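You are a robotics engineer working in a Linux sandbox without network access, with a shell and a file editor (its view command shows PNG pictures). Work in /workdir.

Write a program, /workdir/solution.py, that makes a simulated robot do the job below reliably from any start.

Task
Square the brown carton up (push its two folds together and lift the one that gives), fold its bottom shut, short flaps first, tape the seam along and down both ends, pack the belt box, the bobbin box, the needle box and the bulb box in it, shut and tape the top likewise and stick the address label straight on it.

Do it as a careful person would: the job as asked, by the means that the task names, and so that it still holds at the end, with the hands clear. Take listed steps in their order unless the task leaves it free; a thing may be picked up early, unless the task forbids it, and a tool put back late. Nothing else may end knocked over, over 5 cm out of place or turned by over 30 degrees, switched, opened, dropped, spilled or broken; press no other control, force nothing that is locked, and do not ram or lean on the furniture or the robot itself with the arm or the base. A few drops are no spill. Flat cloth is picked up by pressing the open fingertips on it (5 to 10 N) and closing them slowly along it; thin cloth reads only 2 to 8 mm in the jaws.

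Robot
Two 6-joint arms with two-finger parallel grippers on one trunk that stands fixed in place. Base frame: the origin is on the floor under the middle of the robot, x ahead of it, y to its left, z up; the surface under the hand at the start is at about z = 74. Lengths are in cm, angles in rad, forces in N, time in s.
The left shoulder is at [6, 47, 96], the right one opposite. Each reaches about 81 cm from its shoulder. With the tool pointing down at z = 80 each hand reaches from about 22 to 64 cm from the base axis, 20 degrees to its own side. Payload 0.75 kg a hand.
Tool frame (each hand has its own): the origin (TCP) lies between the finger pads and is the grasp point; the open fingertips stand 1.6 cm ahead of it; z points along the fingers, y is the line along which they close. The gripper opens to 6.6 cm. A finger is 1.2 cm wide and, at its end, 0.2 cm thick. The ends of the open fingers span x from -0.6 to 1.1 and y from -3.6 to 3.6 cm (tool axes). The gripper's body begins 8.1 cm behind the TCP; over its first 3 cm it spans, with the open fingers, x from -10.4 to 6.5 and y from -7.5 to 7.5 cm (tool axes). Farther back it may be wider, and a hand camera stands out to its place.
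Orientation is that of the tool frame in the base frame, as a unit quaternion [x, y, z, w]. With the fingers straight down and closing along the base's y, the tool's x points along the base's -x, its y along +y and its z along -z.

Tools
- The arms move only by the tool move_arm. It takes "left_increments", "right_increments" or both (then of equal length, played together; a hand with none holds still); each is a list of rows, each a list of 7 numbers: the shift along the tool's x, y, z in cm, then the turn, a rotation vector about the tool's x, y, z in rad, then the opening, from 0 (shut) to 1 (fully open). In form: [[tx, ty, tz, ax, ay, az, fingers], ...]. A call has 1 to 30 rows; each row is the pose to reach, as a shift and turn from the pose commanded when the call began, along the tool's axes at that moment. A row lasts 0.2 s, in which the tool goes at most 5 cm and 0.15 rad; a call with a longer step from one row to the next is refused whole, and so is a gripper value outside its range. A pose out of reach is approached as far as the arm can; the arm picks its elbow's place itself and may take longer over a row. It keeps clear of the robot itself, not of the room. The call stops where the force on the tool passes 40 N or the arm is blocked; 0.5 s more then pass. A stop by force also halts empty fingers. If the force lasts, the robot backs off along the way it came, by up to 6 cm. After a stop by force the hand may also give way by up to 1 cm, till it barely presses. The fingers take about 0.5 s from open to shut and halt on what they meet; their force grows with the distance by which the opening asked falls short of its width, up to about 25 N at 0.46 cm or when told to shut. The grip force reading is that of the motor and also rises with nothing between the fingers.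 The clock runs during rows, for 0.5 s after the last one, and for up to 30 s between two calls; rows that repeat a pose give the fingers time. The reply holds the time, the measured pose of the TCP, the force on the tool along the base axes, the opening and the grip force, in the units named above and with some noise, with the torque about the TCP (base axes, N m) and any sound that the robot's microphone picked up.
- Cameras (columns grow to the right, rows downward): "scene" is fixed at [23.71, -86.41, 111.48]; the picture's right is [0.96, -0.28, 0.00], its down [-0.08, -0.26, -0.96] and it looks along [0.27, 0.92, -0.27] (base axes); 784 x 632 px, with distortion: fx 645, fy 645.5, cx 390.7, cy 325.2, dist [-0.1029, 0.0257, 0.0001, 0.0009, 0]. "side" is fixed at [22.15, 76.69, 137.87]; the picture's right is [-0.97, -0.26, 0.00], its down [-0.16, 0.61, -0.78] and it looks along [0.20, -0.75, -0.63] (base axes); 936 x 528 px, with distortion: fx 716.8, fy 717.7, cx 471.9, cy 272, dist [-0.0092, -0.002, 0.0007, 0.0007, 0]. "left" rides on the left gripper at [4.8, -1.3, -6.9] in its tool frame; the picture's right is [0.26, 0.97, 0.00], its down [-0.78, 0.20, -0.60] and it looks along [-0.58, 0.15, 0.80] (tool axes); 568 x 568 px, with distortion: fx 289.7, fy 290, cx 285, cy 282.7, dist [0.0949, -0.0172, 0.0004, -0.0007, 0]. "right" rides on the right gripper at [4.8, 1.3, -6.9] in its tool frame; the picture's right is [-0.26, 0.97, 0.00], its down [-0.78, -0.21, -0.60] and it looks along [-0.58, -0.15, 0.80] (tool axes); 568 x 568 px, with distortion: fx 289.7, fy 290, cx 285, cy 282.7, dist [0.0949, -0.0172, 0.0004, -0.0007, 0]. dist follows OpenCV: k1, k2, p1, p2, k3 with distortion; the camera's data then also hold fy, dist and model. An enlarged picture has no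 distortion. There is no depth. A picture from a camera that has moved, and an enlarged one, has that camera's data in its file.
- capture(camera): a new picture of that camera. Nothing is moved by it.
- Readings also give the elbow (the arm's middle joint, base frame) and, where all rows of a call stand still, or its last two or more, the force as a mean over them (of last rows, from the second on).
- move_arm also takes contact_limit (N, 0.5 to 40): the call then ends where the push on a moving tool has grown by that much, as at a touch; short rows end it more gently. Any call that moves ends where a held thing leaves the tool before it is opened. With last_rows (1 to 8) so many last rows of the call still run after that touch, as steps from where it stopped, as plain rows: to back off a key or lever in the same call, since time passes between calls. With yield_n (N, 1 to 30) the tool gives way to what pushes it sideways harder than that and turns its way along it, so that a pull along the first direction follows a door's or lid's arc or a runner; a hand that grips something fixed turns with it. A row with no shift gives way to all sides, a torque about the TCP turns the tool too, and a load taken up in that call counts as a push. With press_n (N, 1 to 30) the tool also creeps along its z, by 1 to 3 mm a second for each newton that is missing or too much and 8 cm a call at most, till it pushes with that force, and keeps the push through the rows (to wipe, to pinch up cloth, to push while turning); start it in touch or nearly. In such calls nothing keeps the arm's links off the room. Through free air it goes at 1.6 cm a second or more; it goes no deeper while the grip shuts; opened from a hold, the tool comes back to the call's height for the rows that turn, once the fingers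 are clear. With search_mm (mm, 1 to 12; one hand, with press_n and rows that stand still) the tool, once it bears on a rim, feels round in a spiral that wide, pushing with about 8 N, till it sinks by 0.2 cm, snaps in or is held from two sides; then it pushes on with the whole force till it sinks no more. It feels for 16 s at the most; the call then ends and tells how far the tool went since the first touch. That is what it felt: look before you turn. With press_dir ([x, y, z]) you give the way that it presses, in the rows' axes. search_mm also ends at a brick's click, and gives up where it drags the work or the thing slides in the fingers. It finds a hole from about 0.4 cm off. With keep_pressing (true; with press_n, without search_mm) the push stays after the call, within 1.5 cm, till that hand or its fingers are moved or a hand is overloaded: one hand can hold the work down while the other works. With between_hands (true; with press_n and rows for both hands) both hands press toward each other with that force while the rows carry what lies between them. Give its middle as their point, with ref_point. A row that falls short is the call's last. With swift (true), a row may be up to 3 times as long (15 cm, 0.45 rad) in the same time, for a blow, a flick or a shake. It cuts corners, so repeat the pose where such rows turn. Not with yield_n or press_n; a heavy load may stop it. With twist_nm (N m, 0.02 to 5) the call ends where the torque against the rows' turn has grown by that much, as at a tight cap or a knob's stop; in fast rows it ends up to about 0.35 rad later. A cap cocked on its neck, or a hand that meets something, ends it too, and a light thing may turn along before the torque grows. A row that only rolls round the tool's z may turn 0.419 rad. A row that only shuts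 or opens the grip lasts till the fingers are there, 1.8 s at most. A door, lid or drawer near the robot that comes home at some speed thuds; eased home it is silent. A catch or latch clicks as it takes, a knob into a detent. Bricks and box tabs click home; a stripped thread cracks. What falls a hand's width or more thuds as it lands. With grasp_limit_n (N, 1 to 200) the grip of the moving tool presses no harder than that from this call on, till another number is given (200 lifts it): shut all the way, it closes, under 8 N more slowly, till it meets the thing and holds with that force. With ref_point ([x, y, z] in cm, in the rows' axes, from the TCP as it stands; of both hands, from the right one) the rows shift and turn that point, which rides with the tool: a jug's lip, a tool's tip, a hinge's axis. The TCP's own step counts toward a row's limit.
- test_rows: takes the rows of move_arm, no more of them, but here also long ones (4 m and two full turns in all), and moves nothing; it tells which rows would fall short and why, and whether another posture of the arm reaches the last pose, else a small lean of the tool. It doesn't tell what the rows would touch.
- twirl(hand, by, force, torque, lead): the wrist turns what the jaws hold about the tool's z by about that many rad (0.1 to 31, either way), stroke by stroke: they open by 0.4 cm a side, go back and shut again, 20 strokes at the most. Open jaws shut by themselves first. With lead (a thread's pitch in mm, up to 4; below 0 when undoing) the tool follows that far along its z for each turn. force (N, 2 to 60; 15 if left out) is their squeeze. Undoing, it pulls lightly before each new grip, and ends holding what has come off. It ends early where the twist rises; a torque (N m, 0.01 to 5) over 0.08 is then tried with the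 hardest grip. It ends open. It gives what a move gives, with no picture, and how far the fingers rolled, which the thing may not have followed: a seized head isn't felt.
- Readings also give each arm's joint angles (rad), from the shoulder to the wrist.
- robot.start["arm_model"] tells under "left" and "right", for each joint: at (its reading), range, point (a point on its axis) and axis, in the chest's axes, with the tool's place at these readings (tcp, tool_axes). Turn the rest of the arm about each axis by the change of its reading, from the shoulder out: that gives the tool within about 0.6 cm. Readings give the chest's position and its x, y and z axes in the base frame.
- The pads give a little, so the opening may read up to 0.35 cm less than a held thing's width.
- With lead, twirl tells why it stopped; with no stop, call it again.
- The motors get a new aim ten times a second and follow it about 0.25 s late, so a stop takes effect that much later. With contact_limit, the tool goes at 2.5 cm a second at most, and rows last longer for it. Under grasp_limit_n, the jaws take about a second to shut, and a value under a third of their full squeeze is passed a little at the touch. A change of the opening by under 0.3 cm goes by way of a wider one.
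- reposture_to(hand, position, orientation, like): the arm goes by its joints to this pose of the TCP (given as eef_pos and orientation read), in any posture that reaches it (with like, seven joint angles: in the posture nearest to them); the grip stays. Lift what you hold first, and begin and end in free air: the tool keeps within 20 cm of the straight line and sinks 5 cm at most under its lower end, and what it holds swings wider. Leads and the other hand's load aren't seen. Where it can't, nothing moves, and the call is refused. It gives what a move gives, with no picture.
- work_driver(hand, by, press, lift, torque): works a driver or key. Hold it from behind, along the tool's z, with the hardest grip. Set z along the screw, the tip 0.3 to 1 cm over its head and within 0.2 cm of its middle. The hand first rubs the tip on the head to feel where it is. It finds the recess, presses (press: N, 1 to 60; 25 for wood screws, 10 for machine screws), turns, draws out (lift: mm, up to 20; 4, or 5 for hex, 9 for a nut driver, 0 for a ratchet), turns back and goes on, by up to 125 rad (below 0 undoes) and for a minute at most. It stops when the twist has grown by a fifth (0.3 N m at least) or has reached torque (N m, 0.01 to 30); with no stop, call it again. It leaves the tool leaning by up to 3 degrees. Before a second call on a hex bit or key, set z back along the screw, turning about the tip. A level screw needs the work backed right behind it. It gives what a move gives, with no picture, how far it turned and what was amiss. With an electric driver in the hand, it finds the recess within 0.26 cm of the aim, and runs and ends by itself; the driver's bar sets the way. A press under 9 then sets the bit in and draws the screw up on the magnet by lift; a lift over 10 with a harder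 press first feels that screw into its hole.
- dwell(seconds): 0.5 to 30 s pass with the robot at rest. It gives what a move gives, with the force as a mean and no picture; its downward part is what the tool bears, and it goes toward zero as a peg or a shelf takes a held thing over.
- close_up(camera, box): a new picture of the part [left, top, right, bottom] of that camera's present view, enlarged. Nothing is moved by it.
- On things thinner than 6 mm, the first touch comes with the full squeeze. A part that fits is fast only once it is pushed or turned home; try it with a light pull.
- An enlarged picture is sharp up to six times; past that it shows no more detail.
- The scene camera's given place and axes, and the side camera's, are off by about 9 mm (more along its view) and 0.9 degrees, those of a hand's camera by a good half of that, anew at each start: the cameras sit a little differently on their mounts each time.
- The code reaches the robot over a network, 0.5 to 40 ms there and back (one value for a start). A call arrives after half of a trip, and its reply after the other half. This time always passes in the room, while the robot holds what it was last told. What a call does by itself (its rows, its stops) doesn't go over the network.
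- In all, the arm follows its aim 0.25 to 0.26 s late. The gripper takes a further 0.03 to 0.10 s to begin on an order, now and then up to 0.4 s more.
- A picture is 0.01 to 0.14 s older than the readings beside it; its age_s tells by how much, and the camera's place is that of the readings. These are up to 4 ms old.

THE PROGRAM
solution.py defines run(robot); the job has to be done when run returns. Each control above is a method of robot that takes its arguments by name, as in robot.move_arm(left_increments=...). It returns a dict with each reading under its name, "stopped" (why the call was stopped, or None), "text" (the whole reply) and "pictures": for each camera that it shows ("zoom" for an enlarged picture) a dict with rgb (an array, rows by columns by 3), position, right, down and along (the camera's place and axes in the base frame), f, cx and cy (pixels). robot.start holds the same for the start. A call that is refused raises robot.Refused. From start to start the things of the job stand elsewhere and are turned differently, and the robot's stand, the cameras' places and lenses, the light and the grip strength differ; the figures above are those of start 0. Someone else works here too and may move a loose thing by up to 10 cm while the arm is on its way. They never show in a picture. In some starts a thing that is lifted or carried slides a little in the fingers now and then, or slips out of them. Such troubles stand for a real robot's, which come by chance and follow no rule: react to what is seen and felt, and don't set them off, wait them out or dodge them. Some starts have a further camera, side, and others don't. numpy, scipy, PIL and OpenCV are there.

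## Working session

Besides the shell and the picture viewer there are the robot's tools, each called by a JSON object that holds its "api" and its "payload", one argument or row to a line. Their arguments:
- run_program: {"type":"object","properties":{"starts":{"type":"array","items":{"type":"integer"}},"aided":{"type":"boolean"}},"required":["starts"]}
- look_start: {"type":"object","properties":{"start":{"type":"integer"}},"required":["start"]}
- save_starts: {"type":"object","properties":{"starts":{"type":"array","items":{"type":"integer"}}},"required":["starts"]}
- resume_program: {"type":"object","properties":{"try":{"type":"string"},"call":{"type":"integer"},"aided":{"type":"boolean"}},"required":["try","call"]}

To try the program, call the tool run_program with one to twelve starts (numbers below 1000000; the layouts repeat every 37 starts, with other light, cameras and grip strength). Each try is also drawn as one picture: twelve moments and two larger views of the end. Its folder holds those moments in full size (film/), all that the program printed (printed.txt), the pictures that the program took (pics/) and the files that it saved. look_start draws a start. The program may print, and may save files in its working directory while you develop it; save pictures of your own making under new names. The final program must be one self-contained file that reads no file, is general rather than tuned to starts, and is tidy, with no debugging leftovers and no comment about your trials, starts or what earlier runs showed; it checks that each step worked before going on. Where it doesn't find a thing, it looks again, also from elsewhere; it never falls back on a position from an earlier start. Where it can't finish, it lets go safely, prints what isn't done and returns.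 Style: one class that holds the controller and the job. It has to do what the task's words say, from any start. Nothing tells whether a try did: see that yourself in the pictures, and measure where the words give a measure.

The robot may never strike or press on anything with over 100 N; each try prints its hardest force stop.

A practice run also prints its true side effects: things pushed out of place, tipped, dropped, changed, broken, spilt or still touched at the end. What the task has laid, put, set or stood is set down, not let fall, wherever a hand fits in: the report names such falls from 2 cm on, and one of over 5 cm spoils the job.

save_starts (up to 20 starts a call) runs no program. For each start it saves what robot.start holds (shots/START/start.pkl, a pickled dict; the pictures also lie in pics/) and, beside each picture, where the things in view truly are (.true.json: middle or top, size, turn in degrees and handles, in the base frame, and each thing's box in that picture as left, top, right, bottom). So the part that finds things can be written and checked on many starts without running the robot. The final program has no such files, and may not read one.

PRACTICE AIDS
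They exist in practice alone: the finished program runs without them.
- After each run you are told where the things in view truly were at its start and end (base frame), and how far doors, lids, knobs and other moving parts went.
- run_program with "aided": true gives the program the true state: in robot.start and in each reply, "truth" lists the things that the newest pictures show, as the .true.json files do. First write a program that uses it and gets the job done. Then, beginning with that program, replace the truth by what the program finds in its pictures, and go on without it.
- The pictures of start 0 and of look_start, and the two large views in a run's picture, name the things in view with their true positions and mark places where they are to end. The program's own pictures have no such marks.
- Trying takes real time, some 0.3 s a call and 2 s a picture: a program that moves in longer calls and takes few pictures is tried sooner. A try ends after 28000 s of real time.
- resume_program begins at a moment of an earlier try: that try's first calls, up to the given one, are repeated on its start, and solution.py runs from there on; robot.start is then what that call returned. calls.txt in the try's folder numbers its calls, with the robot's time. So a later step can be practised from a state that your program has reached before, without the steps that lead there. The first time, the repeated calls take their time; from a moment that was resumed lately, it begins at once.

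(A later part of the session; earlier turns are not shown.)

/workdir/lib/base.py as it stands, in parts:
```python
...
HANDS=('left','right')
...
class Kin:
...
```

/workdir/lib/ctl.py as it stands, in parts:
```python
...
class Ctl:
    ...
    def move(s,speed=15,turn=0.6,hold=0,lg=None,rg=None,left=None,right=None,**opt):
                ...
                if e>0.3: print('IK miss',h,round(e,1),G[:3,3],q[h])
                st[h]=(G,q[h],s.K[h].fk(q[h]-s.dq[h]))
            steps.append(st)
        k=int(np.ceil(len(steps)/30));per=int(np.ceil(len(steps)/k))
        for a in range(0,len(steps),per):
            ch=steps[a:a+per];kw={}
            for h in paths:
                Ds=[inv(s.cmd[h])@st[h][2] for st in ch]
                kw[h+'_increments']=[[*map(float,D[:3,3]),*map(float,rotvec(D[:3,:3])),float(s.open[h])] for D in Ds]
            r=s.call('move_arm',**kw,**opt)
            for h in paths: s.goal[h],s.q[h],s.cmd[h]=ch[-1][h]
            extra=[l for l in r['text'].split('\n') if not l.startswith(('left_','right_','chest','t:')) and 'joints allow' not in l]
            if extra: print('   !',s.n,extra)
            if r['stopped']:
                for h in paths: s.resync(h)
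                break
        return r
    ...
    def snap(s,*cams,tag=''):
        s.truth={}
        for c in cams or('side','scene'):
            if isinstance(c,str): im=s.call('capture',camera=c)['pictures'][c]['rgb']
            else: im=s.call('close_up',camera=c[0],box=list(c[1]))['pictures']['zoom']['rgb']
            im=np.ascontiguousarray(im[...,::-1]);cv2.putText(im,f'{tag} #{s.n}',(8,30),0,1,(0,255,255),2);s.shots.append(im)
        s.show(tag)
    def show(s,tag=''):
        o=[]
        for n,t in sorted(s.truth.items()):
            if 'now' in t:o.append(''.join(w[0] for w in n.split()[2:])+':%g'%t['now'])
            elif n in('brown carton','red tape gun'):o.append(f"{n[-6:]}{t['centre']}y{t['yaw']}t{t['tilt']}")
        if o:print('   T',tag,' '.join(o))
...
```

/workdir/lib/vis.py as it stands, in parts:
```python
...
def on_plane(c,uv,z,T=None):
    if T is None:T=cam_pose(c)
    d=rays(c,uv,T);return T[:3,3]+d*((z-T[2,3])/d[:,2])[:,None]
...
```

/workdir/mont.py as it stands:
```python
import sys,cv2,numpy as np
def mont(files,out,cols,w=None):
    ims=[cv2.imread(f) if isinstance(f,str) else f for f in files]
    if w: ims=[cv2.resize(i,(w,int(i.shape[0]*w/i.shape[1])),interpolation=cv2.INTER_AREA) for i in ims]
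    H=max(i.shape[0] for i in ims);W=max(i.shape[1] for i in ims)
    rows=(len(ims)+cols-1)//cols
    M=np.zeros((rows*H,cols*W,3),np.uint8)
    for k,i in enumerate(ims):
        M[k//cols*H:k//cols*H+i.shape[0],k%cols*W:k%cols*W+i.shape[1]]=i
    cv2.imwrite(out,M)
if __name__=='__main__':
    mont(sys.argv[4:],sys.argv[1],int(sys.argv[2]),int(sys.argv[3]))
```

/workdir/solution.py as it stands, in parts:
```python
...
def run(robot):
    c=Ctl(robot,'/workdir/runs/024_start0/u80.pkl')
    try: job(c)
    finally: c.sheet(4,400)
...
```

{"api": "resume_program", "payload": {
  "try": "024_start0",
  "call": 29,
  "aided": true
}}

```text
start 0: the program ran to its end; ended at 67 s after 15 calls; force stops 0; side effects: none; picture: runs/025_start0/film.png
truly, at the start (base frame, cm): brown carton middle [46.5, 1.4, 74.2], turned -87.0 degrees; belt box middle [52.2, 27.6, 75.9], turned -84.0 degrees; brown carton inside top [42.0, 1.1, 81.8], turned -87.0 degrees; bobbin box middle [43.8, 26.5, 75.8], turned -89.0 degrees; needle box middle [33.5, 30.6, 75.6], turned 2.0 degrees; bulb box middle [34.1, 22.1, 76.1], turned 7.0 degrees; address label middle [67.2, -27.2, 81.5], turned -101.0 degrees; brown carton back bottom flap middle [38.5, -14.1, 75.1], turned to 0.0 degrees (shut 90.0, open 0.0); brown carton right bottom flap middle [39.0, -17.6, 74.4], turned to -0.0 degrees (shut 90.0, open 0.0); brown carton back wall middle [47.3, -13.6, 75.1], turned to 178.0 degrees (shut 90.0, open 0.0); brown carton front bottom flap middle [37.6, 0.9, 74.2], turned to 0.0 degrees (shut 90.0, open 0.0); brown carton right wall middle [47.5, -17.1, 74.4], turned to 2.0 degrees (shut 90.0, open 0.0); brown carton left bottom flap middle [37.8, 4.4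, 74.8], turned to 0.0 degrees (shut 90.0, open 0.0); order tray middle [42.3, 26.9, 74.6], turned -86.0 degrees; brown carton left wall middle [46.3, 4.9, 74.8], turned to 2.0 degrees (shut 90.0, open 0.0); brown carton back top flap middle [56.2, -13.1, 75.1], turned to 0.0 degrees (shut 90.0, open 0.0)
truly, at the end (base frame, cm): brown carton middle [34.5, 4.5, 74.9], turned -50.0 degrees; belt box middle [52.2, 27.6, 75.9], turned -84.0 degrees; brown carton inside top [31.4, 1.2, 82.5], turned -50.0 degrees; bobbin box middle [43.8, 26.5, 75.8], turned -89.0 degrees; needle box middle [33.5, 30.6, 75.6], turned 2.0 degrees; bulb box middle [34.0, 22.1, 76.1], turned 7.0 degrees; address label middle [67.2, -27.2, 81.5], turned -101.0 degrees; brown carton left wall middle [31.5, 7.9, 79.6], turned to 32.9 degrees (shut 90.0, open 0.0); brown carton left bottom flap middle [25.0, 2.5, 79.6], turned to 0.1 degrees (shut 90.0, open 0.0); brown carton right wall middle [45.8, -9.0, 77.9], turned to 32.9 degrees (shut 90.0, open 0.0); brown carton left top flap middle [38.0, 13.4, 79.6], turned to 0.0 degrees (shut 90.0, open 0.0); brown carton front bottom flap middle [27.7, -1.2, 74.9], turned to 1.3 degrees (shut 90.0, open 0.0); brown carton back wall middle [42.9, -5.5, 82.6], turned to 147.1 degrees (shut 90.0, open 0.0); brown carton right bottom flap middle [39.3, -14.5, 77.9], turned to -0.0 degrees (shut 90.0, open 0.0); brown carton right top flap middle [52.3, -3.5, 77.9], turned to -0.0 degrees (shut 90.0, open 0.0); brown carton back bottom flap middle [36.1, -11.3, 82.6], turned to 0.0 degrees (shut 90.0, open 0.0)
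truly, parts that move: brown carton back bottom flap turns from 90 (shut) to 0 (open) degrees: 0 at the start, 0 to 0 on the way, 0 at the end; brown carton right bottom flap turns from 90 (shut) to 0 (open) degrees: -0 at the start, -0 to -0 on the way, -0 at the end; brown carton back wall turns from 90 (shut) to 0 (open) degrees: 178 at the start, 94.7 to 178 on the way, 147.1 at the end; brown carton front bottom flap turns from 90 (shut) to 0 (open) degrees: 0 at the start, 0 to 1.3 on the way, 1.3 at the end; brown carton right wall turns from 90 (shut) to 0 (open) degrees: 2 at the start, 2 to 85.3 on the way, 32.9 at the end; brown carton left bottom flap turns from 90 (shut) to 0 (open) degrees: 0 at the start, 0 to 0.1 on the way, 0.1 at the end; brown carton left wall turns from 90 (shut) to 0 (open) degrees: 2 at the start, 2 to 85.3 on the way, 32.9 at the end; brown carton back top flap turns from 90 (shut) to 0 (open) degrees: 0 at the start, 0 to 0 on the way, 0 at the end
33  3.05  0.16 -3.05]
IK miss left 5.0 [29.59 10.65 84.39] [ 1.06  0.23  2.32  3.05  0.17 -3.05]
IK miss left 9.3 [29.57  9.91 84.11] [ 1.12  0.25  2.32  3.05  0.19 -3.05]
IK miss left 13.7 [29.56  9.17 83.83] [ 1.19  0.27  2.32  3.05  0.2  -3.05]
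IK miss left 18.1 [29.54  8.43 83.55] [ 1.25  0.28  2.32  3.05  0.22 -3.05]
IK miss left 22.6 [29.53  7.69 83.27] [ 1.32  0.29  2.33  3.05  0.24 -3.05]
IK miss left 27.1 [29.52  6.94 82.99] [ 1.38  0.29  2.35  3.05  0.27 -3.05]
IK miss left 31.6 [29.5  6.2 82.7] [ 1.44  0.29  2.37  3.05  0.3  -3.05]
IK miss left 36.1 [29.49  5.46 82.42] [ 1.51  0.29  2.4   3.05  0.33 -3.05]
IK miss left 40.8 [29.48  4.72 82.14] [ 1.57  0.29  2.44  3.05  0.37 -3.05]
IK miss left 42.7 [30.5   4.41 81.27] [ 1.58  0.33  2.44  3.05  0.42 -3.05]
IK miss left 40.9 [32.87  4.66 79.63] [ 1.5   0.42  2.38  3.05  0.45 -3.05]
IK miss left 39.1 [35.24  4.91 77.99] [ 1.43  0.5   2.31  3.05  0.48 -3.05]
   ! 30 ['left hand out of reach, approached as far as the arm can: row 13 (row 13: joint 4, 6 at its end (1 is at the shoulder); short by 0.7 cm and 0.035 rad)']
IK miss left 39.2 [35.24  4.91 77.35] [ 1.43  0.52  2.3   3.05  0.5  -3.05]
IK miss left 39.3 [35.24  4.91 76.71] [ 1.43  0.55  2.3   3.05  0.52 -3.05]
IK miss left 39.3 [35.24  4.91 76.07] [ 1.43  0.57  2.3   3.05  0.54 -3.05]
IK miss left 39.4 [35.24  4.91 75.43] [ 1.43  0.59  2.29  3.05  0.56 -3.05]
IK miss left 39.4 [35.24  4.91 74.79] [ 1.43  0.61  2.29  3.05  0.58 -3.05]
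IK miss left 39.4 [35.24  4.91 74.79] [ 1.43  0.61  2.29  3.05  0.58 -3.05]
pin #31 l: tip [27.8  8.7 80.6] err [-7.9  4.8  7. ] F [ 0. -0.  5.] g 0.0 r: tip [ 49.3 -11.1  87.9] err [ 0.4 -0.6  0.2] F [ 1. -2.  1.] g 4.6
   T  carton[36.6, 1.9, 78.0]y-48.0t14 bbf:0 bw:97.2 fbf:0.1 lbf:0.1 ltf:0 lw:82.8 rbf:-0 rtf:-0 rw:82.8
saved pin at call 32
   T back25 carton[36.0, 1.2, 74.7]y-53.0t3 bbf:0 bw:146.2 fbf:1.3 lbf:0.1 ltf:0 lw:33.8 rbf:-0 rtf:-0 rw:33.8
   T 110 carton[34.5, 4.5, 74.9]y-50.0t4 bbf:0 btf:0 bw:147.1 fbf:1.3 lbf:0.1 ltf:0 lw:32.9 rtf:-0 rw:32.9
   T back45 carton[34.5, 4.5, 74.9]y-50.0t4 bbf:0 bw:147.1 fbf:1.3 ftf:1.3 lbf:0.1 ltf:0 lw:32.9 rbf:-0 rw:32.9
   T 128 carton[34.5, 4.5, 74.9]y-50.0t4 btf:0 bw:147.1 fbf:1.3 ftf:1.3 lbf:0.1 ltf:0 lw:32.9 rtf:-0 rw:32.9
   T back60 carton[34.5, 4.5, 74.9]y-50.0t4 bbf:0 bw:147.1 fbf:1.3 lbf:0.1 ltf:0 lw:32.9 rbf:-0 rtf:-0 rw:32.9
saved bent at call 42
   T wait carton[34.5, 4.5, 74.9]y-50.0t4 bbf:0 bw:147.1 fbf:1.3 lbf:0.1 ltf:0 lw:32.9 rbf:-0 rtf:-0 rw:32.9
```

View /workdir/tmp/m.png

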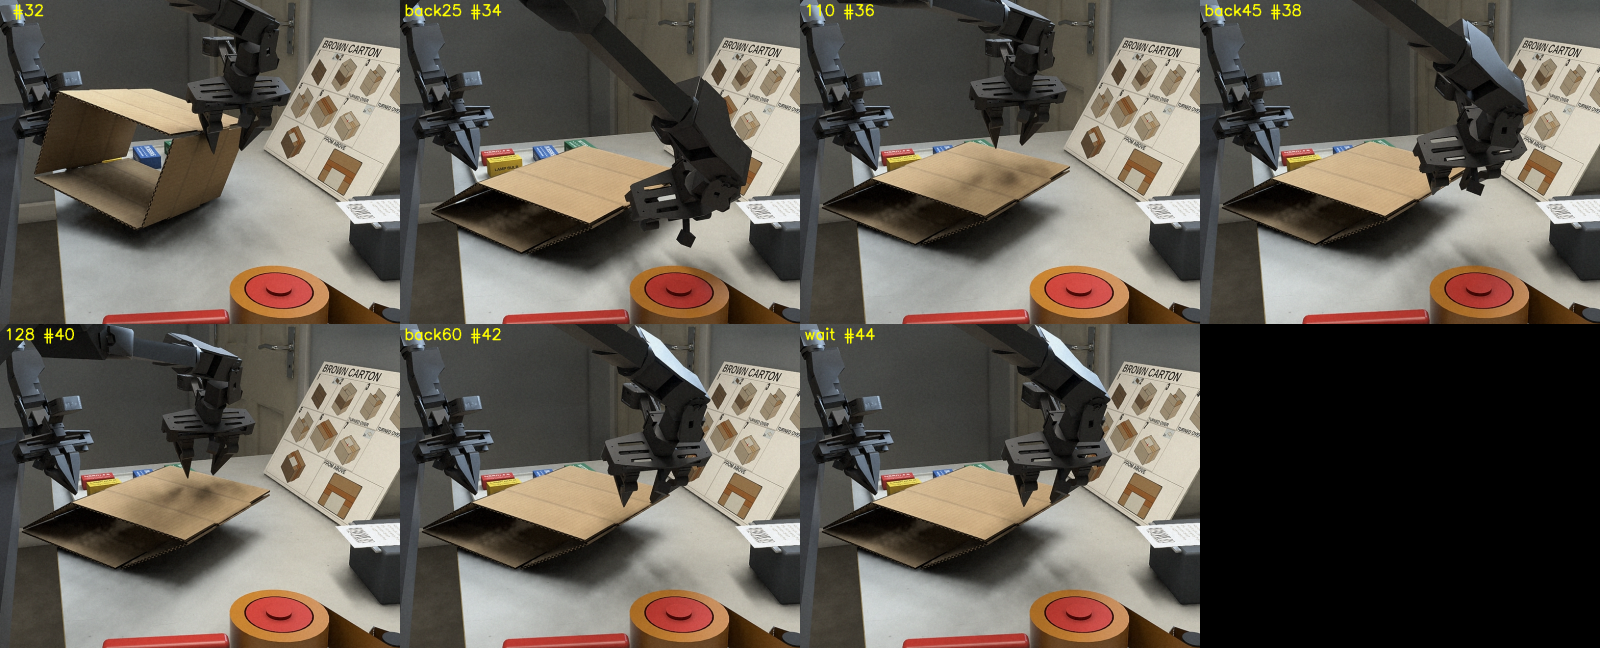

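```bash
cd /workdir
python - <<'EOF'
import pickle,numpy as np
np.set_printoptions(precision=3,suppress=True,linewidth=200)
s=pickle.load(open('shots/0/start.pkl','rb'))
print([k for k in s])
for h in('left','right'):
    m=s['arm_model'][h]
    for k in m: print(h,k,np.array(m[k]).tolist() if k!='about' else m[k])
s=pickle.load(open('shots/7/start.pkl','rb'));m=s['arm_model']['left'];print(m['point'],m['at'],s['chest position'],s['chest axes'])
EOF
```

```text
['stopped', 'text', 't', 'left_eef_pos', 'left_orientation', 'left_contact_force', 'left_torque', 'left_finger_gap', 'left_grip_force', 'left_joint angles', 'left_elbow', 'right_eef_pos', 'right_orientation', 'right_contact_force', 'right_torque', 'right_finger_gap', 'right_grip_force', 'right_joint angles', 'right_elbow', 'chest position', 'chest axes', 'pictures', 'arm_model']
left at [0.71716, 0.16842, 0.0, 1.44025, -0.00052, 1.55456, 0.71227]
left range [[-3.05433, 3.05433], [-1.81514, 1.22173], [0.0, 0.0], [0.03491, 3.10669], [-3.05433, 3.05433], [-1.8326, 2.19911], [-3.05433, 3.05433]]
left point [[6.0, 47.0, -4.8], [6.0, 47.0, 0.0], [6.0, 47.0, 0.0], [14.21, 39.84, 28.58], [29.28, 26.7, 27.82], [36.81, 20.13, 27.44], [36.64, 20.29, 16.97]]
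left axis [[0.0, 0.0, -1.0], [0.6572, 0.7537, 0.0], [0.0, 0.0, 0.0], [0.6572, 0.7537, 0.0], [-0.7531, 0.6568, 0.0378], [0.6572, 0.7537, 0.0005], [0.016, -0.0146, 0.9998]]
left slides [False, False, False, False, False, False, False]
left tcp [36.5, 20.43, 7.47]
left tool_axes [[-0.9999, 0.0039, 0.0153], [0.0042, 0.9999, 0.0146], [-0.0152, 0.0146, -0.9998]]
right at [0.92363, 0.3721, 0.0, 1.28596, 0.0014, 1.5057, 0.91769]
right range [[-3.05433, 3.05433], [-1.81514, 1.22173], [0.0, 0.0], [0.03491, 3.10669], [-3.05433, 3.05433], [-1.8326, 2.19911], [-3.05433, 3.05433]]
right point [[6.0, -47.0, -4.81], [6.0, -47.0, 0.0], [6.0, -47.0, 0.0], [15.92, -33.87, 25.78], [27.93, -17.98, 24.04], [33.94, -10.03, 23.16], [33.79, -10.21, 12.69]]
right axis [[0.0, 0.0, 1.0], [-0.7978, 0.6029, 0.0], [0.0, 0.0, 0.0], [-0.7978, 0.6029, 0.0], [0.6006, 0.7948, -0.0872], [-0.7977, 0.603, 0.0014], [-0.0145, -0.0168, -0.9998]]
right slides [False, False, False, False, False, False, False]
right tcp [33.66, -10.37, 3.19]
right tool_axes [[-0.9999, -0.0049, 0.0137], [-0.0051, 0.9998, -0.0168], [-0.0137, -0.0168, -0.9998]]
[[6.0, 47.0, -4.8], [6.0, 47.0, 0.0], [6.0, 47.0, 0.0], [12.24, 36.16, 27.91], [22.19, 18.88, 29.38], [27.16, 10.23, 30.12], [27.05, 10.42, 19.65]] [1.04859, 0.22515, 0.0, 1.27182, 0.00052, 1.66574, 1.04353] [-0.0, -0.01, 95.99] [[1.0, 0.0, 0.0], [0.0, 1.0, 0.0], [0.0, 0.0, 1.0]]
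```

```bash
cd /workdir; python mont.py tmp/m.png 3 520 shots/34/pics/*scene.png shots/29/pics/*scene.png shots/7/pics/*scene.png shots/12/pics/*side.png shots/23/pics/*scene.png shots/18/pics/*side.png
```

```text
(no output)
```

View /workdir/tmp/m.png

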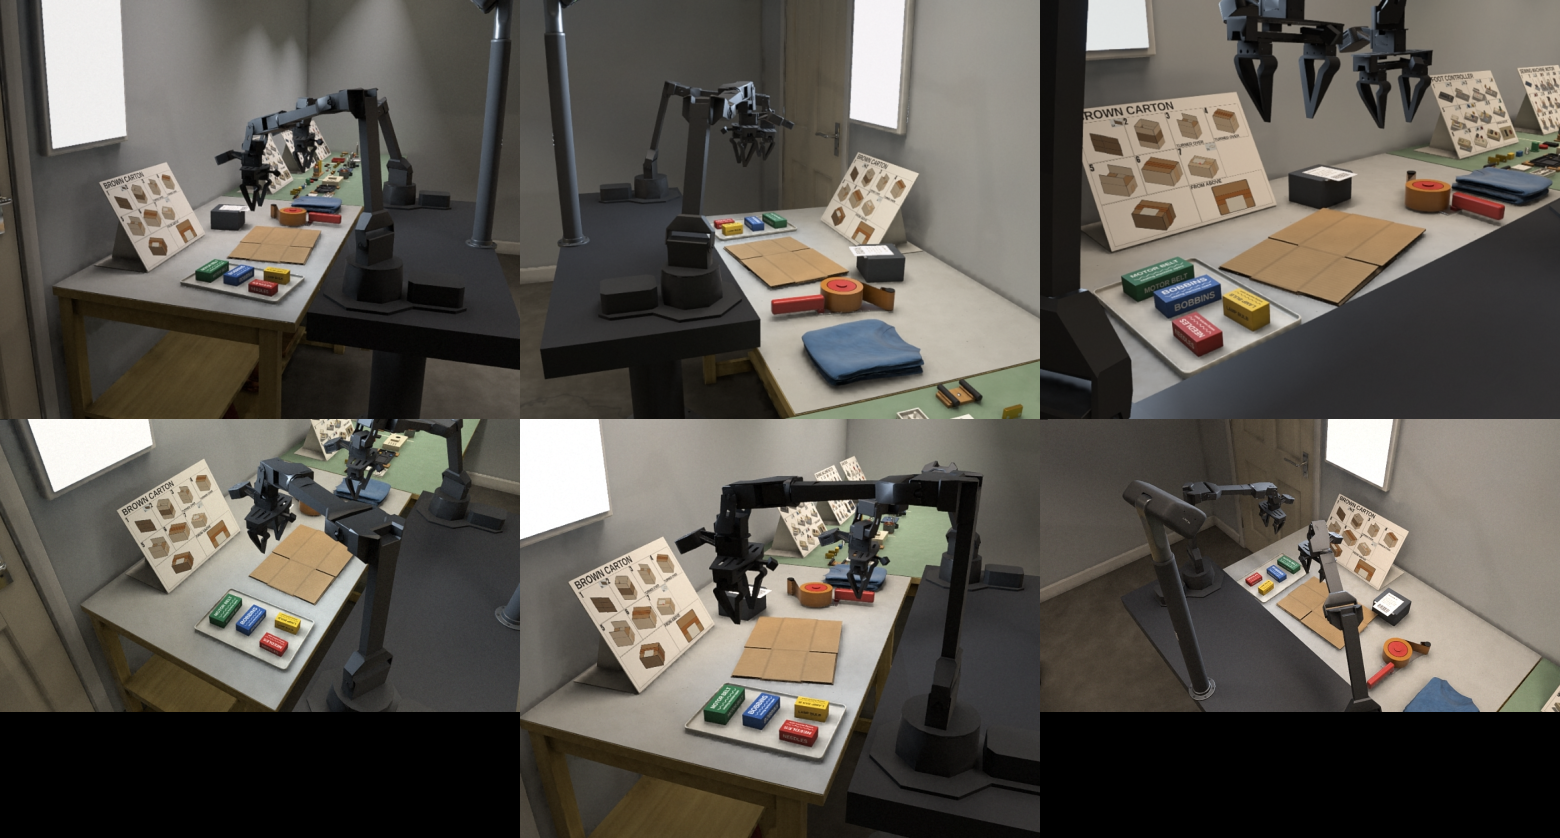

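```bash
cd /workdir; cat > /tmp/a.py <<'EOF'
import sys,pickle;sys.path.insert(0,'lib')
from vis import *
np.set_printoptions(precision=1,suppress=True)
def P(s,c): return pickle.load(open(f'shots/{s}/start.pkl','rb'))['pictures'][c]
k=784/520
c=P(34,'scene');print(on_plane(c,np.array([[306,312],[367,203]])*k,83.3))
c=P(29,'scene');print(on_plane(c,np.array([[760-520,318],[703-520,201],[541-520,349]])*k,83.3))
c=P(7,'scene');print(on_plane(c,np.array([[1559-1040,205],[1140-1040,405]])*k,83.3))
c=P(23,'scene');print(on_plane(c,np.array([[866-520,772-419],[930-520,566-419]])*k,83.3))
EOF
python /tmp/a.py
cat > lib/core.py <<'EOF'
import numpy as np
import cv2
from scipy.optimize import least_squares
from scipy.spatial.transform import Rotation

LEFT, RIGHT = HANDS = ("left", "right")
X, Y, Z = np.eye(3)
TABLE = 74.0
JOINTS = [0, 1, 3, 4, 5, 6]
UPPER_ARM, FOREARM, HAND_LENGTH, ELBOW_OFFSET = 30.594, 30.0, 19.975, 0.1974
TOOL_IN_WRIST = np.array([[0.0, 0, 1], [0, 1, 0], [-1, 0, 0]])
TIP = 1.6
FULL_GAP = 6.6
rad = np.radians


class Stuck(Exception):
    pass


def unit(v):
    v = np.asarray(v, float)
    return v / np.linalg.norm(v)


def rot(v):
    return Rotation.from_rotvec(v).as_matrix()


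def rotvec(R):
    return Rotation.from_matrix(R).as_rotvec()


def pose(p, R=None):
    T = np.eye(4)
    T[:3, 3] = p
    if R is not None:
        T[:3, :3] = R
    return T


def inv(T):
    return pose(-T[:3, :3].T @ T[:3, 3], T[:3, :3].T)


def apply(T, points):
    return np.asarray(points, float) @ T[:3, :3].T + T[:3, 3]


def shift(T, d):
    return pose(T[:3, 3] + d, T[:3, :3])


def turn_about(T, point, v):
    R = rot(v)
    return pose(point - R @ point, R) @ T


def axes(z, y):
    z = unit(z)
    y = unit(y - z * (z @ y))
    return np.c_[np.cross(y, z), y, z]


def blend(A, B, s):
    return pose(A[:3, 3] + (B[:3, 3] - A[:3, 3]) * s, A[:3, :3] @ rot(rotvec(A[:3, :3].T @ B[:3, :3]) * s))


def tip(p, R, side=0.0):
    """The tool pose that has the fingertips' middle, or a point `side` cm off it along y, at p."""
    return pose(np.asarray(p, float) - TIP * R[:, 2] - side * R[:, 1], R)


def spin(axis, angles):
    """Rotation matrices about a coordinate axis, one for each angle."""
    R = np.zeros(np.shape(angles) + (3, 3))
    i, j = (axis + 1) % 3, (axis + 2) % 3
    R[..., axis, axis] = 1
    R[..., i, i] = R[..., j, j] = np.cos(angles)
    R[..., j, i] = np.sin(angles)
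    R[..., i, j] = -R[..., j, i]
    return R


def block(centre, size, R=None):
    return pose(centre, R), np.asarray(size, float) / 2


def grid(xs, ys, zs, radius=0.0):
    return [(x, y, z, radius) for x in xs for y in ys for z in zs]


def hand_spheres(opening):
    """Points with radii that outline the gripper, in the tool frame."""
    gap = opening * FULL_GAP / 2
    spheres = []
    for back in (0.0, 1.5, 3.0, 5.0, 6.7):
        wide, inner, outer = 0.6 + 0.32 * back, gap + 0.1 * back, gap + 0.2 + 0.38 * back
        spheres += grid((-wide, wide), (-outer, -inner, inner, outer), (TIP - back,))
    spheres += grid((-2.5, 1.5), np.linspace(-7.5, 7.5, 7), (-7.1, -9.9))
    spheres += grid((4.0, 6.2), (-2.4, 0.0, 2.4), (-6.7, -8.9))
    spheres += grid((-11.0, -8.5, -6.0), (-2.7, 0.0, 2.7), (-9.1, -13.7))
    spheres += grid((0.0,), (0.0,), (-12.0, -15.0, -18.0, -20.0), 3.4)
    return np.array(spheres)


def block_distance(points, solid):
    T, half = solid
    d = np.abs((points - T[:3, 3]) @ T[:3, :3]) - half
    return np.linalg.norm(np.maximum(d, 0), axis=-1) + np.minimum(d.max(axis=-1), 0)


class Arms:
    def __init__(self, robot):
        self.robot = robot
        self.last = robot.start
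        chest = np.array(robot.start["chest position"])
        model = robot.start["arm_model"]
        self.shoulder = {h: chest + model[h]["point"][1] for h in HANDS}
        self.sense = {h: np.sign(model[h]["axis"][0][2]) for h in HANDS}
        self.limits = np.array(model[LEFT]["range"])[JOINTS] + [0.1, -0.1]
        self.limits[4, 1] = 2.0
        self.offset = {h: np.zeros(6) for h in HANDS}
        self.opening = {h: 1.0 for h in HANDS}
        self.load = {h: np.zeros((0, 4)) for h in HANDS}
        self.drift = {h: np.zeros(6) for h in HANDS}
        self.commanded, self.aim = {}, {}
        for h in HANDS:
            self.resync(h)
        self.solids = {"table": block([70, 0, TABLE - 5], [94, 300, 10]),
                       "platform": block([-10, 0, 73.5], [62, 130, 20])}
        self.rng = np.random.default_rng(0)

    # ---- kinematics

    def chain(self, h, q):
        """Elbow, wrist, tool position and tool axes for joint angles q (any leading shape)."""
        q, s = np.asarray(q, float), self.sense[h]
        waist = spin(2, s * q[..., 0])
        elbow = self.shoulder[h] + UPPER_ARM * (waist @ spin(1, q[..., 1] + ELBOW_OFFSET))[..., 2]
        fore = waist @ spin(1, q[..., 1] + q[..., 2] - np.pi / 2)
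        wrist = elbow + FOREARM * fore[..., 0]
        R = fore @ spin(0, s * q[..., 3]) @ spin(1, q[..., 4]) @ spin(0, s * q[..., 5]) @ TOOL_IN_WRIST
        return elbow, wrist, wrist + HAND_LENGTH * R[..., 2], R

    def fk(self, h, q):
        return pose(*self.chain(h, q)[2:])

    def postures(self, h, T):
        """The joint angles (wrist bent either way) that reach T within the limits."""
        s = self.sense[h]
        w = T[:3, 3] - HAND_LENGTH * T[:3, 2] - self.shoulder[h]
        reach, d = np.hypot(w[0], w[1]), np.linalg.norm(w)
        if not 12 < d < UPPER_ARM + FOREARM - 0.3:
            return []
        q0 = s * np.arctan2(w[1], w[0])
        upper = np.arctan2(reach, w[2]) - np.arccos((UPPER_ARM ** 2 + d * d - FOREARM ** 2) / (2 * UPPER_ARM * d))
        bend = np.arccos((d * d - UPPER_ARM ** 2 - FOREARM ** 2) / (2 * UPPER_ARM * FOREARM))
        q1, q2 = upper - ELBOW_OFFSET, bend + ELBOW_OFFSET
        M = (spin(2, s * q0) @ spin(1, q1 + q2 - np.pi / 2)).T @ T[:3, :3] @ TOOL_IN_WRIST.T
        found = []
        for flip in (1, -1):
            q = np.array([q0, q1, q2, s * np.arctan2(flip * M[1, 0], -flip * M[2, 0]),
                          flip * np.arccos(np.clip(M[0, 0], -1, 1)), s * np.arctan2(flip * M[0, 1], flip * M[0, 2])])
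            if np.all(q > self.limits[:, 0]) and np.all(q < self.limits[:, 1]):
                found.append(q)
        return found

    def follow(self, h, poses, q):
        """Joint angles along closely spaced poses, starting from q; None if the arm cannot follow them."""
        path = []
        for T in poses:
            options = self.postures(h, T)
            if not options:
                return None
            best = min(options, key=lambda o: np.abs(o - q).max())
            if np.abs(best - q).max() > 0.7:
                return None
            q = best
            path.append(q)
        return np.array(path)

    def joints(self, h):
        return np.array(self.last[h + "_joint angles"])[JOINTS] + self.offset[h]

    def at(self, h):
        return self.fk(h, self.joints(h))

    def goal(self, h):
        return self.fk(h, self.aim[h])

    def tip_at(self, h, side=0.0):
        return apply(self.at(h), [0, side, TIP])

    def gap(self, h):
        return self.last[h + "_finger_gap"]

    def resync(self, h):
        self.commanded[h] = pose(self.last[h + "_eef_pos"], Rotation.from_quat(self.last[h + "_orientation"]).as_matrix())
        self.aim[h] = self.joints(h)
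        self.drift[h] = np.zeros(6)

    # ---- clearance

    def body(self, h, Q, opening=None):
        """Centres (poses x points x 3) and radii of the spheres that outline an arm and its load."""
        elbow, wrist, p, R = self.chain(h, np.atleast_2d(Q))
        spheres = np.r_[hand_spheres(self.opening[h] if opening is None else opening), self.load[h]]
        hand = p[:, None] + np.einsum("nij,kj->nki", R, spheres[:, :3])
        along = np.linspace(0, 0.85, 6)[None, :, None]
        arm = elbow[:, None] * (1 - along) + wrist[:, None] * along
        return np.concatenate([hand, arm], 1), np.r_[spheres[:, 3], np.full(6, 3.4)]

    def clearance(self, h, Q, ignore=(), other=None, opening=None, detail=False):
        """The least distance to the known solids and to the other arm, for each row of joint angles."""
        points, radii = self.body(h, Q, opening)
        gaps = {name: (block_distance(points, solid) - radii).min(1)
                for name, solid in self.solids.items() if not name.startswith(tuple(ignore))}
        if "arm" not in ignore:
            mate = HANDS[h == LEFT]
            there, sizes = self.body(mate, self.aim[mate] if other is None else other)
            d2 = (points ** 2).sum(2)[:, :, None] + (there ** 2).sum(2)[:, None] - 2 * points @ there.transpose(0, 2, 1)
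            gaps["arm"] = (np.sqrt(np.maximum(d2, 0)) - radii[:, None] - sizes).min((1, 2)) - 1.0
        if detail:
            return gaps
        return np.min(list(gaps.values()), 0)

    def plan(self, h, target, margin=2.0, ignore=()):
        """A path by the joints from the present aim to the target angles that keeps clear of everything."""
        start = self.aim[h]
        weights = np.array([55, 55, 40, 18, 22, 12.0])
        ends = self.clearance(h, [start, target], ignore)

        def line(a, b):
            return np.linspace(a, b, int(np.linalg.norm((b - a) * weights) / 1.5) + 2)

        def free(a, b):
            Q = line(a, b)
            need = np.full(len(Q), margin)
            for end, gap in zip((start, target), ends):
                need = np.minimum(need, gap - 0.15 + 0.15 * np.linalg.norm((Q - end) * weights, axis=1))
            return np.all(self.clearance(h, Q, ignore) >= need)

        def raised(q):
            T, options = self.fk(h, q), [[]]
            for d in (Z * 6, -T[:3, 2] * 6 + Z * 2, Z * 14, -T[:3, 2] * 8 + Z * 12, Z * 24 - X * 4):
                path = self.follow(h, [shift(T, d * s) for s in (0.25, 0.5, 0.75, 1)], q)
                if path is not None and free(q, path[-1]):
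                    options.append([path[-1]])
            return options

        def length(nodes):
            return np.linalg.norm(np.diff(nodes, axis=0) * weights, axis=1).sum()

        if free(start, target):
            return [target]
        routes = [([start] + a, b + [target]) for a in raised(start) for b in raised(target)]
        for head, tail in sorted(routes, key=lambda r: length(r[0] + r[1])):
            if free(head[-1], tail[0]):
                return head[1:] + tail
        for attempt in range(400):
            head, tail = routes[self.rng.integers(len(routes))]
            via = (head[-1] + tail[0]) / 2 + self.rng.normal(size=6) * [0.3, 0.3, 0.3, 0.5, 0.5, 0.7] * (0.5 + attempt / 300)
            via = np.clip(via - [0, 0.2, 0, 0, 0, 0], *self.limits.T)
            if self.clearance(h, via, ignore)[0] > margin and free(head[-1], via) and free(via, tail[0]):
                return head[1:] + [via] + tail
        raise Stuck(f"no free way for the {h} hand")

    # ---- motion

    def call(self, name, **arguments):
        reply = getattr(self.robot, name)(**arguments)
        if "left_eef_pos" in reply:
            self.last = reply
        return reply

    def play(self, paths, hold=0, **options):
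        """Runs rows of true joint angles, for one hand or both; tells whether they ran to their end."""
        count = max(len(Q) for Q in paths.values()) + hold
        paths = {h: np.r_[Q, [Q[-1]] * (count - len(Q))] if count > len(Q) else np.array(Q) for h, Q in paths.items()}
        size = int(np.ceil(count / np.ceil(count / 30)))
        for first in range(0, count, size):
            rows, ends = {}, {}
            for h, Q in paths.items():
                base, rows[h + "_increments"] = inv(self.commanded[h]), []
                for q in Q[first:first + size]:
                    ends[h] = self.fk(h, self.motor_aim(h, q))
                    step = base @ ends[h]
                    rows[h + "_increments"].append([*map(float, step[:3, 3]), *map(float, rotvec(step[:3, :3])), float(self.opening[h])])
            reply = self.call("move_arm", **rows, **options)
            self.commanded.update(ends)
            if reply["stopped"]:
                for h in paths:
                    self.resync(h)
                return False
        return True

    def motor_aim(self, h, q):
        self.aim[h] = q
        return q - self.offset[h]

    def move(self, left=None, right=None, speed=8.0, turn=0.6, hold=0, grip=None, **options):
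        """Moves the tools on straight lines through true poses; lists for both hands keep in step."""
        ways = {h: list(way) if isinstance(way, list) else [way] for h, way in zip(HANDS, (left, right)) if way is not None}
        for h, opening in (grip or {}).items():
            self.opening[h] = opening
            ways.setdefault(h, [self.goal(h)])
        legs = max(len(way) for way in ways.values())
        ways = {h: [self.goal(h)] + way + way[-1:] * (legs - len(way)) for h, way in ways.items()}
        rows = np.max([[max(np.linalg.norm(b[:3, 3] - a[:3, 3]) / speed, np.linalg.norm(rotvec(a[:3, :3].T @ b[:3, :3])) / turn) / 0.2
                        for a, b in zip(way, way[1:])] for way in ways.values()], 0)
        marks = np.r_[0, np.cumsum(rows + 1e-6)]
        times = np.interp(np.linspace(0, marks[-1], int(np.ceil(marks[-1])) + 1)[1:], marks, np.arange(legs + 1))
        paths = {}
        for h, way in ways.items():
            poses = [blend(way[i], way[i + 1], t - i) for t in times for i in [min(int(t), legs - 1)]]
            paths[h] = self.follow(h, poses, self.aim[h])
            if paths[h] is None:
                raise Stuck(f"the {h} hand cannot follow its way")
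        return self.play(paths, hold, **options)

    def travel(self, h, target, opening=None, margin=2.0, ignore=(), pace=1.0):
        """Goes through free air to a pose or to joint angles."""
        if np.shape(target) == (4, 4):
            options = self.postures(h, target)
            if not options:
                raise Stuck(f"a pose is out of the {h} hand's reach")
            target = min(options, key=lambda q: np.abs(q - self.aim[h]).sum())
        if opening is not None:
            self.opening[h] = opening
        nodes = [self.aim[h]] + self.plan(h, target, margin, ignore)
        Q = np.concatenate([np.linspace(a, b, 60) for a, b in zip(nodes, nodes[1:])])
        p, R = self.chain(h, Q)[2:]
        turned = np.linalg.norm(rotvec(R[:-1].transpose(0, 2, 1) @ R[1:]), axis=1)
        cost = np.max([np.linalg.norm(np.diff(p, axis=0), axis=1) / 4.0, turned / 0.135, np.abs(np.diff(Q, axis=0)).max(1) / 0.2], 0)
        marks = np.r_[0, np.cumsum(cost / pace + 1e-9)]
        times = np.linspace(0, marks[-1], int(np.ceil(marks[-1])) + 1)[1:]
        if not self.play({h: np.array([np.interp(times, marks, column) for column in Q.T]).T}):
            raise Stuck(f"the {h} hand met something on its way")
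EOF
cat > lib/dev.py <<'EOF'
import pickle,os
from core import *
np.set_printoptions(precision=2,suppress=True,linewidth=200)
OFF0={'left':rad([-0.84,-0.66,0.18,1.59,0.91,-0.5]),'right':rad([-1.4,-0.12,-0.42,0.7,3.84,-3.76])}
class DevMix:
    n=0
    def setup(s,state=None,off=True):
        s.shots=[];s.truth={};s.log=[]
        if state:
            d=pickle.load(open('/workdir/runs/'+state+'.pkl','rb'))
            if 'K' in d:
                s.offset=d['dq'];s.commanded=d['cmd'];s.aim=d['q'];s.opening=d['open'];s.n=d['n'];s.last=d['last']
            else: s.__dict__.update(d)
        elif off:
            s.offset=dict(OFF0)
            for h in HANDS:s.resync(h)
        return s
    def save(s,name):
        d={k:v for k,v in s.__dict__.items() if k not in('robot','shots','log')};d['n']=s.n
        d['last']={k:v for k,v in s.last.items() if k!='pictures'}
        pickle.dump(d,open(name+'.pkl','wb'));print('saved',name,'at call',s.n)
    def call(s,name,**kw):
        s.n+=1;r=super().call(name,**kw)
        for t in r.get('truth',[]):s.truth[t['name']]=t
        if name=='move_arm':
            extra=[l for l in r['text'].split('\n') if not l.startswith(('left_','right_','chest','t:','stops so far')) and 'joints allow' not in l]
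            if extra: print('   !',s.n,str(extra)[:260])
            for h in HANDS:
                if h+'_increments' in kw:
                    s.log.append((h,s.n,s.aim[h].copy(),s.joints(h),s.drift[h].copy()))
                    if np.abs(s.joints(h)-s.aim[h]).max()>.3: print('   joint miss',h,s.joints(h),s.aim[h])
        return r
    def force(s,h): return np.array(s.last[h+'_contact_force'])
    def rep(s,tag='',hands=HANDS):
        print(tag,'#%d'%s.n,*[f"{h[0]}: tip {s.tip_at(h).round(1)} err {(s.at(h)[:3,3]-s.goal(h)[:3,3]).round(1)} F {s.force(h).round(0)} g {s.gap(h)}" for h in hands])
    def snap(s,*cams,tag='',quiet=False):
        s.truth={}
        for c in cams or('side','scene'):
            if isinstance(c,str): im=s.call('capture',camera=c)['pictures'][c]['rgb']
            else: im=s.call('close_up',camera=c[0],box=list(c[1]))['pictures']['zoom']['rgb']
            im=np.ascontiguousarray(im[...,::-1]);cv2.putText(im,f'{tag} #{s.n}',(8,30),0,1,(0,255,255),2);s.shots.append(im)
        if not quiet:s.show(tag)
    def show(s,tag=''):
        o=[]
        for n,t in sorted(s.truth.items()):
            if 'now' in t:
                if abs(t['now'])>.6 and n not in('brown carton back wall',): o.append(''.join(w[0] for w in n.split()[2:])+':%g'%t['now'])
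            elif n in('brown carton','red tape gun') or ('tape' in n):o.append(f"{n[-6:]}{t.get('centre')}y{t.get('yaw')}t{t.get('tilt')}")
        if o:print('   T',tag,' '.join(o))
    def sheet(s,cols=4,w=400):
        pickle.dump(s.log,open('log.pkl','wb'))
        ims=[cv2.resize(i,(w,int(i.shape[0]*w/i.shape[1])),interpolation=cv2.INTER_AREA) for i in s.shots]
        if not ims:return
        H=max(i.shape[0] for i in ims);cols=min(cols,len(ims));M=np.zeros((H*((len(ims)+cols-1)//cols),cols*w,3),np.uint8)
        for k,i in enumerate(ims):M[k//cols*H:k//cols*H+i.shape[0],k%cols*w:k%cols*w+w]=i
        cv2.imwrite('/workdir/tmp/m.png',M)
class Dev(DevMix,Arms): pass
class Fake:
    """offline stand-in for the robot"""
    def __init__(s,start=0): s.start=pickle.load(open(f'/workdir/shots/{start}/start.pkl','rb'))
EOF
cat > /tmp/a.py <<'EOF'
import sys,time;sys.path.insert(0,'/workdir/lib')
from dev import *
for st in (0,7,12):
    c=Dev(Fake(st)).setup(off=False)
    for h in HANDS:
        print(c.at(h)[:3,3]-c.commanded[h][:3,3],rotvec(c.at(h)[:3,:3].T@c.commanded[h][:3,:3])*57.3,[q-c.joints(h) for q in c.postures(h,c.at(h))])
import base
K=base.Kin(c.last['arm_model']['left'],np.array(c.last['chest position']))
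q=np.array([.5,.3,1.0,.8,-.7,2.]);print(K.fk(q)-c.fk('left',q),c.postures('left',c.fk('left',q)))
t=time.time();print(c.clearance('left',np.tile(c.joints('left'),(50,1)))[0],time.time()-t)
EOF
python /tmp/a.py
```

```text
[[ 17.4  61.6  83.3]
 [ 17.8 -42.5  83.3]]
[[ 17.6 -56.6  83.3]
 [ 24.1  45.3  83.3]
 [-25.4 -56.7  83.3]]
[[ 16.3 -49.2  83.3]
 [ 16.9  37.6  83.3]]
[[ 15.5  54.8  83.3]
 [ 16.2 -65.9  83.3]]
[ 0.03 -0.04  0.03] [ 0.   -0.01 -0.06] [array([ 0.,  0.,  0.,  0., -0.,  0.])]
[0.03 0.02 0.  ] [ 0.08 -0.07 -0.06] [array([ 0.,  0., -0., -0., -0.,  0.])]
[ 0.01 -0.07 -0.02] [-0.02 -0.01 -0.06] [array([ 0.,  0.,  0.,  0., -0.,  0.])]
[ 0.02  0.06 -0.03] [ 0.05 -0.01  0.06] [array([-0., -0.,  0.,  0.,  0., -0.])]
[ 0.   -0.07  0.  ] [ 0.07  0.03 -0.11] [array([ 0., -0.,  0.,  0., -0.,  0.])]
[ 0.04 -0.01 -0.03] [ 0.03 -0.08 -0.06] [array([ 0., -0., -0.,  0.,  0.,  0.])]
[[ 0.   -0.    0.   -0.03]
 [ 0.   -0.   -0.    0.02]
 [ 0.    0.   -0.    0.  ]
 [ 0.    0.    0.    0.  ]] [array([ 0.5 ,  0.3 ,  1.  , -2.34,  0.7 , -1.14]), array([ 0.5,  0.3,  1. ,  0.8, -0.7,  2. ])]
16.83009210896814 0.01935887336730957
```

```bash
cd /workdir; sed -i 's/block(\[-10, 0, 73.5\], \[62, 130, 20\])/block([-10, 0, 73.5], [57, 130, 20])/' lib/core.py
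cat > solution.py <<'EOF'
import sys; sys.path.insert(0,'/workdir/lib')
from dev import *
SC=('scene',(160,160,700,630));SD=('side',(380,40,680,240))
def run(robot):
    c=Dev(robot).setup()
    try: job(c)
    finally: c.sheet(3,520)
def job(c):
    G=pose([42.5,-38.8,76.9],rot(Z*rad(-12)));gx,gy=G[:3,0],G[:3,1]
    c.travel(LEFT,pose([30,35,100],axes(-Z,Y)))
    for p,z in (([2,-12,14],[.3,.7,-1]),([10,9,9],[0,-1,-.8])):
        z=G[:3,:3]@z
        for R in (axes(z,np.cross(Z,z)),axes(z,-np.cross(Z,z))):
            T=pose(apply(G,p),R)
            if c.postures(RIGHT,T): c.travel(RIGHT,T);c.snap('right',quiet=True);break
    R=axes(-Z+gx*.3,gy);p=apply(G,[-4.3,-1.7,-1.0])
    c.travel(RIGHT,tip(p-R[:,2]*8,R),opening=.8);c.snap('right',quiet=True)
    c.move(right=tip(p,R),hold=1);c.rep('down',[RIGHT]);c.save('open')
    c.move(grip={RIGHT:0},hold=4);c.rep('shut',[RIGHT]);print(c.last['right_grip_force']);c.snap(SC)
    c.move(right=tip(p+Z*10,R),hold=2);c.rep('up',[RIGHT]);c.snap(SC,'right');c.save('held')
EOF
```

```text
(no output)
```

{"api": "run_program", "payload": {
  "starts": [0],
  "aided": true
}}

```text
start 0: the program ran to its end; ended at 14 s after 11 calls; force stops 0; side effects: pk gun was pushed out of place; pk gun is still touched; picture: runs/026_start0/film.png
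truly, at the start (base frame, cm): brown carton middle [46.5, 1.4, 74.2], turned -87.0 degrees; belt box middle [52.2, 27.6, 75.9], turned -84.0 degrees; brown carton inside top [42.0, 1.1, 81.8], turned -87.0 degrees; bobbin box middle [43.8, 26.5, 75.8], turned -89.0 degrees; needle box middle [33.5, 30.6, 75.6], turned 2.0 degrees; bulb box middle [34.1, 22.1, 76.1], turned 7.0 degrees; address label middle [67.2, -27.2, 81.5], turned -101.0 degrees; brown carton back bottom flap middle [38.5, -14.1, 75.1], turned to 0.0 degrees (shut 90.0, open 0.0); brown carton right bottom flap middle [39.0, -17.6, 74.4], turned to -0.0 degrees (shut 90.0, open 0.0); brown carton back wall middle [47.3, -13.6, 75.1], turned to 178.0 degrees (shut 90.0, open 0.0); brown carton front bottom flap middle [37.6, 0.9, 74.2], turned to 0.0 degrees (shut 90.0, open 0.0); brown carton right wall middle [47.5, -17.1, 74.4], turned to 2.0 degrees (shut 90.0, open 0.0); brown carton left bottom flap middle [37.8, 4.4, 74.8], turned to 0.0 degrees (shut 90.0, open 0.0); order tray middle [42.3, 26.9, 74.6], turned -86.0 degrees; brown carton left wall middle [46.3, 4.9, 74.8], turned to 2.0 degrees (shut 90.0, open 0.0); brown carton back top flap middle [56.2, -13.1, 75.1], turned to 0.0 degrees (shut 90.0, open 0.0)
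truly, at the end (base frame, cm): brown carton middle [46.5, 1.4, 74.2], turned -87.0 degrees; belt box middle [52.2, 27.6, 75.9], turned -84.0 degrees; brown carton inside top [42.0, 1.1, 81.8], turned -87.0 degrees; bobbin box middle [43.8, 26.5, 75.8], turned -89.0 degrees; needle box middle [33.5, 30.6, 75.6], turned 2.0 degrees; bulb box middle [34.1, 22.1, 76.1], turned 7.0 degrees; address label middle [67.2, -27.2, 81.5], turned -101.0 degrees; red tape gun middle [41.9, -38.1, 83.3], turned -11.0 degrees; brown carton right bottom flap middle [39.0, -17.6, 74.4], turned to -0.0 degrees (shut 90.0, open 0.0); brown carton right wall middle [47.5, -17.1, 74.4], turned to 2.0 degrees (shut 90.0, open 0.0); brown carton back bottom flap middle [38.5, -14.1, 75.1], turned to 0.0 degrees (shut 90.0, open 0.0); order tray middle [42.3, 26.9, 74.6], turned -86.0 degrees; brown carton back wall middle [47.3, -13.6, 75.1], turned to 178.0 degrees (shut 90.0, open 0.0); folded blue t-shirt middle [42.9, -66.5, 77.1], turned -89.0 degrees; folded blue t-shirt middle [43.9, -66.1, 75.0], turned -91.0 degrees; brown carton right top flap middle [56.0, -16.6, 74.4], turned to -0.0 degrees (shut 90.0, open 0.0)
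truly, parts that move: brown carton back bottom flap turns from 90 (shut) to 0 (open) degrees: 0 at the start, 0 to 0 on the way, 0 at the end; brown carton right bottom flap turns from 90 (shut) to 0 (open) degrees: -0 at the start, -0 to -0 on the way, -0 at the end; brown carton back wall turns from 90 (shut) to 0 (open) degrees: 178 at the start, 178 to 178 on the way, 178 at the end; brown carton front bottom flap turns from 90 (shut) to 0 (open) degrees: 0 at the start, 0 to 0 on the way, 0 at the end; brown carton right wall turns from 90 (shut) to 0 (open) degrees: 2 at the start, 2 to 2 on the way, 2 at the end; brown carton left bottom flap turns from 90 (shut) to 0 (open) degrees: 0 at the start, 0 to 0 on the way, 0 at the end; brown carton left wall turns from 90 (shut) to 0 (open) degrees: 2 at the start, 2 to 2 on the way, 2 at the end; brown carton back top flap turns from 90 (shut) to 0 (open) degrees: 0 at the start, 0 to 0 on the way, 0 at the end
down #6 r: tip [ 37.6 -39.   76.1] err [-0.3  0.5  0.2] F [-4. -0.  5.] g 5.28
saved open at call 6
shut #7 r: tip [ 37.7 -39.2  76. ] err [-0.2  0.3  0.1] F [-6. -2.  5.] g 2.2
23.7
   T  carton[46.5, 1.4, 74.2]y-87.0t0 rw:2 pe gun[42.7, -38.2, 76.9]y-13.0t0
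up #9 r: tip [ 37.1 -39.4  84.8] err [-0.8  0.2 -1.1] F [  1.   1. -12.] g 2.17
   T  carton[46.5, 1.4, 74.2]y-87.0t0 rw:2 pe gun[41.9, -38.1, 83.3]y-11.0t28
saved held at call 11
```

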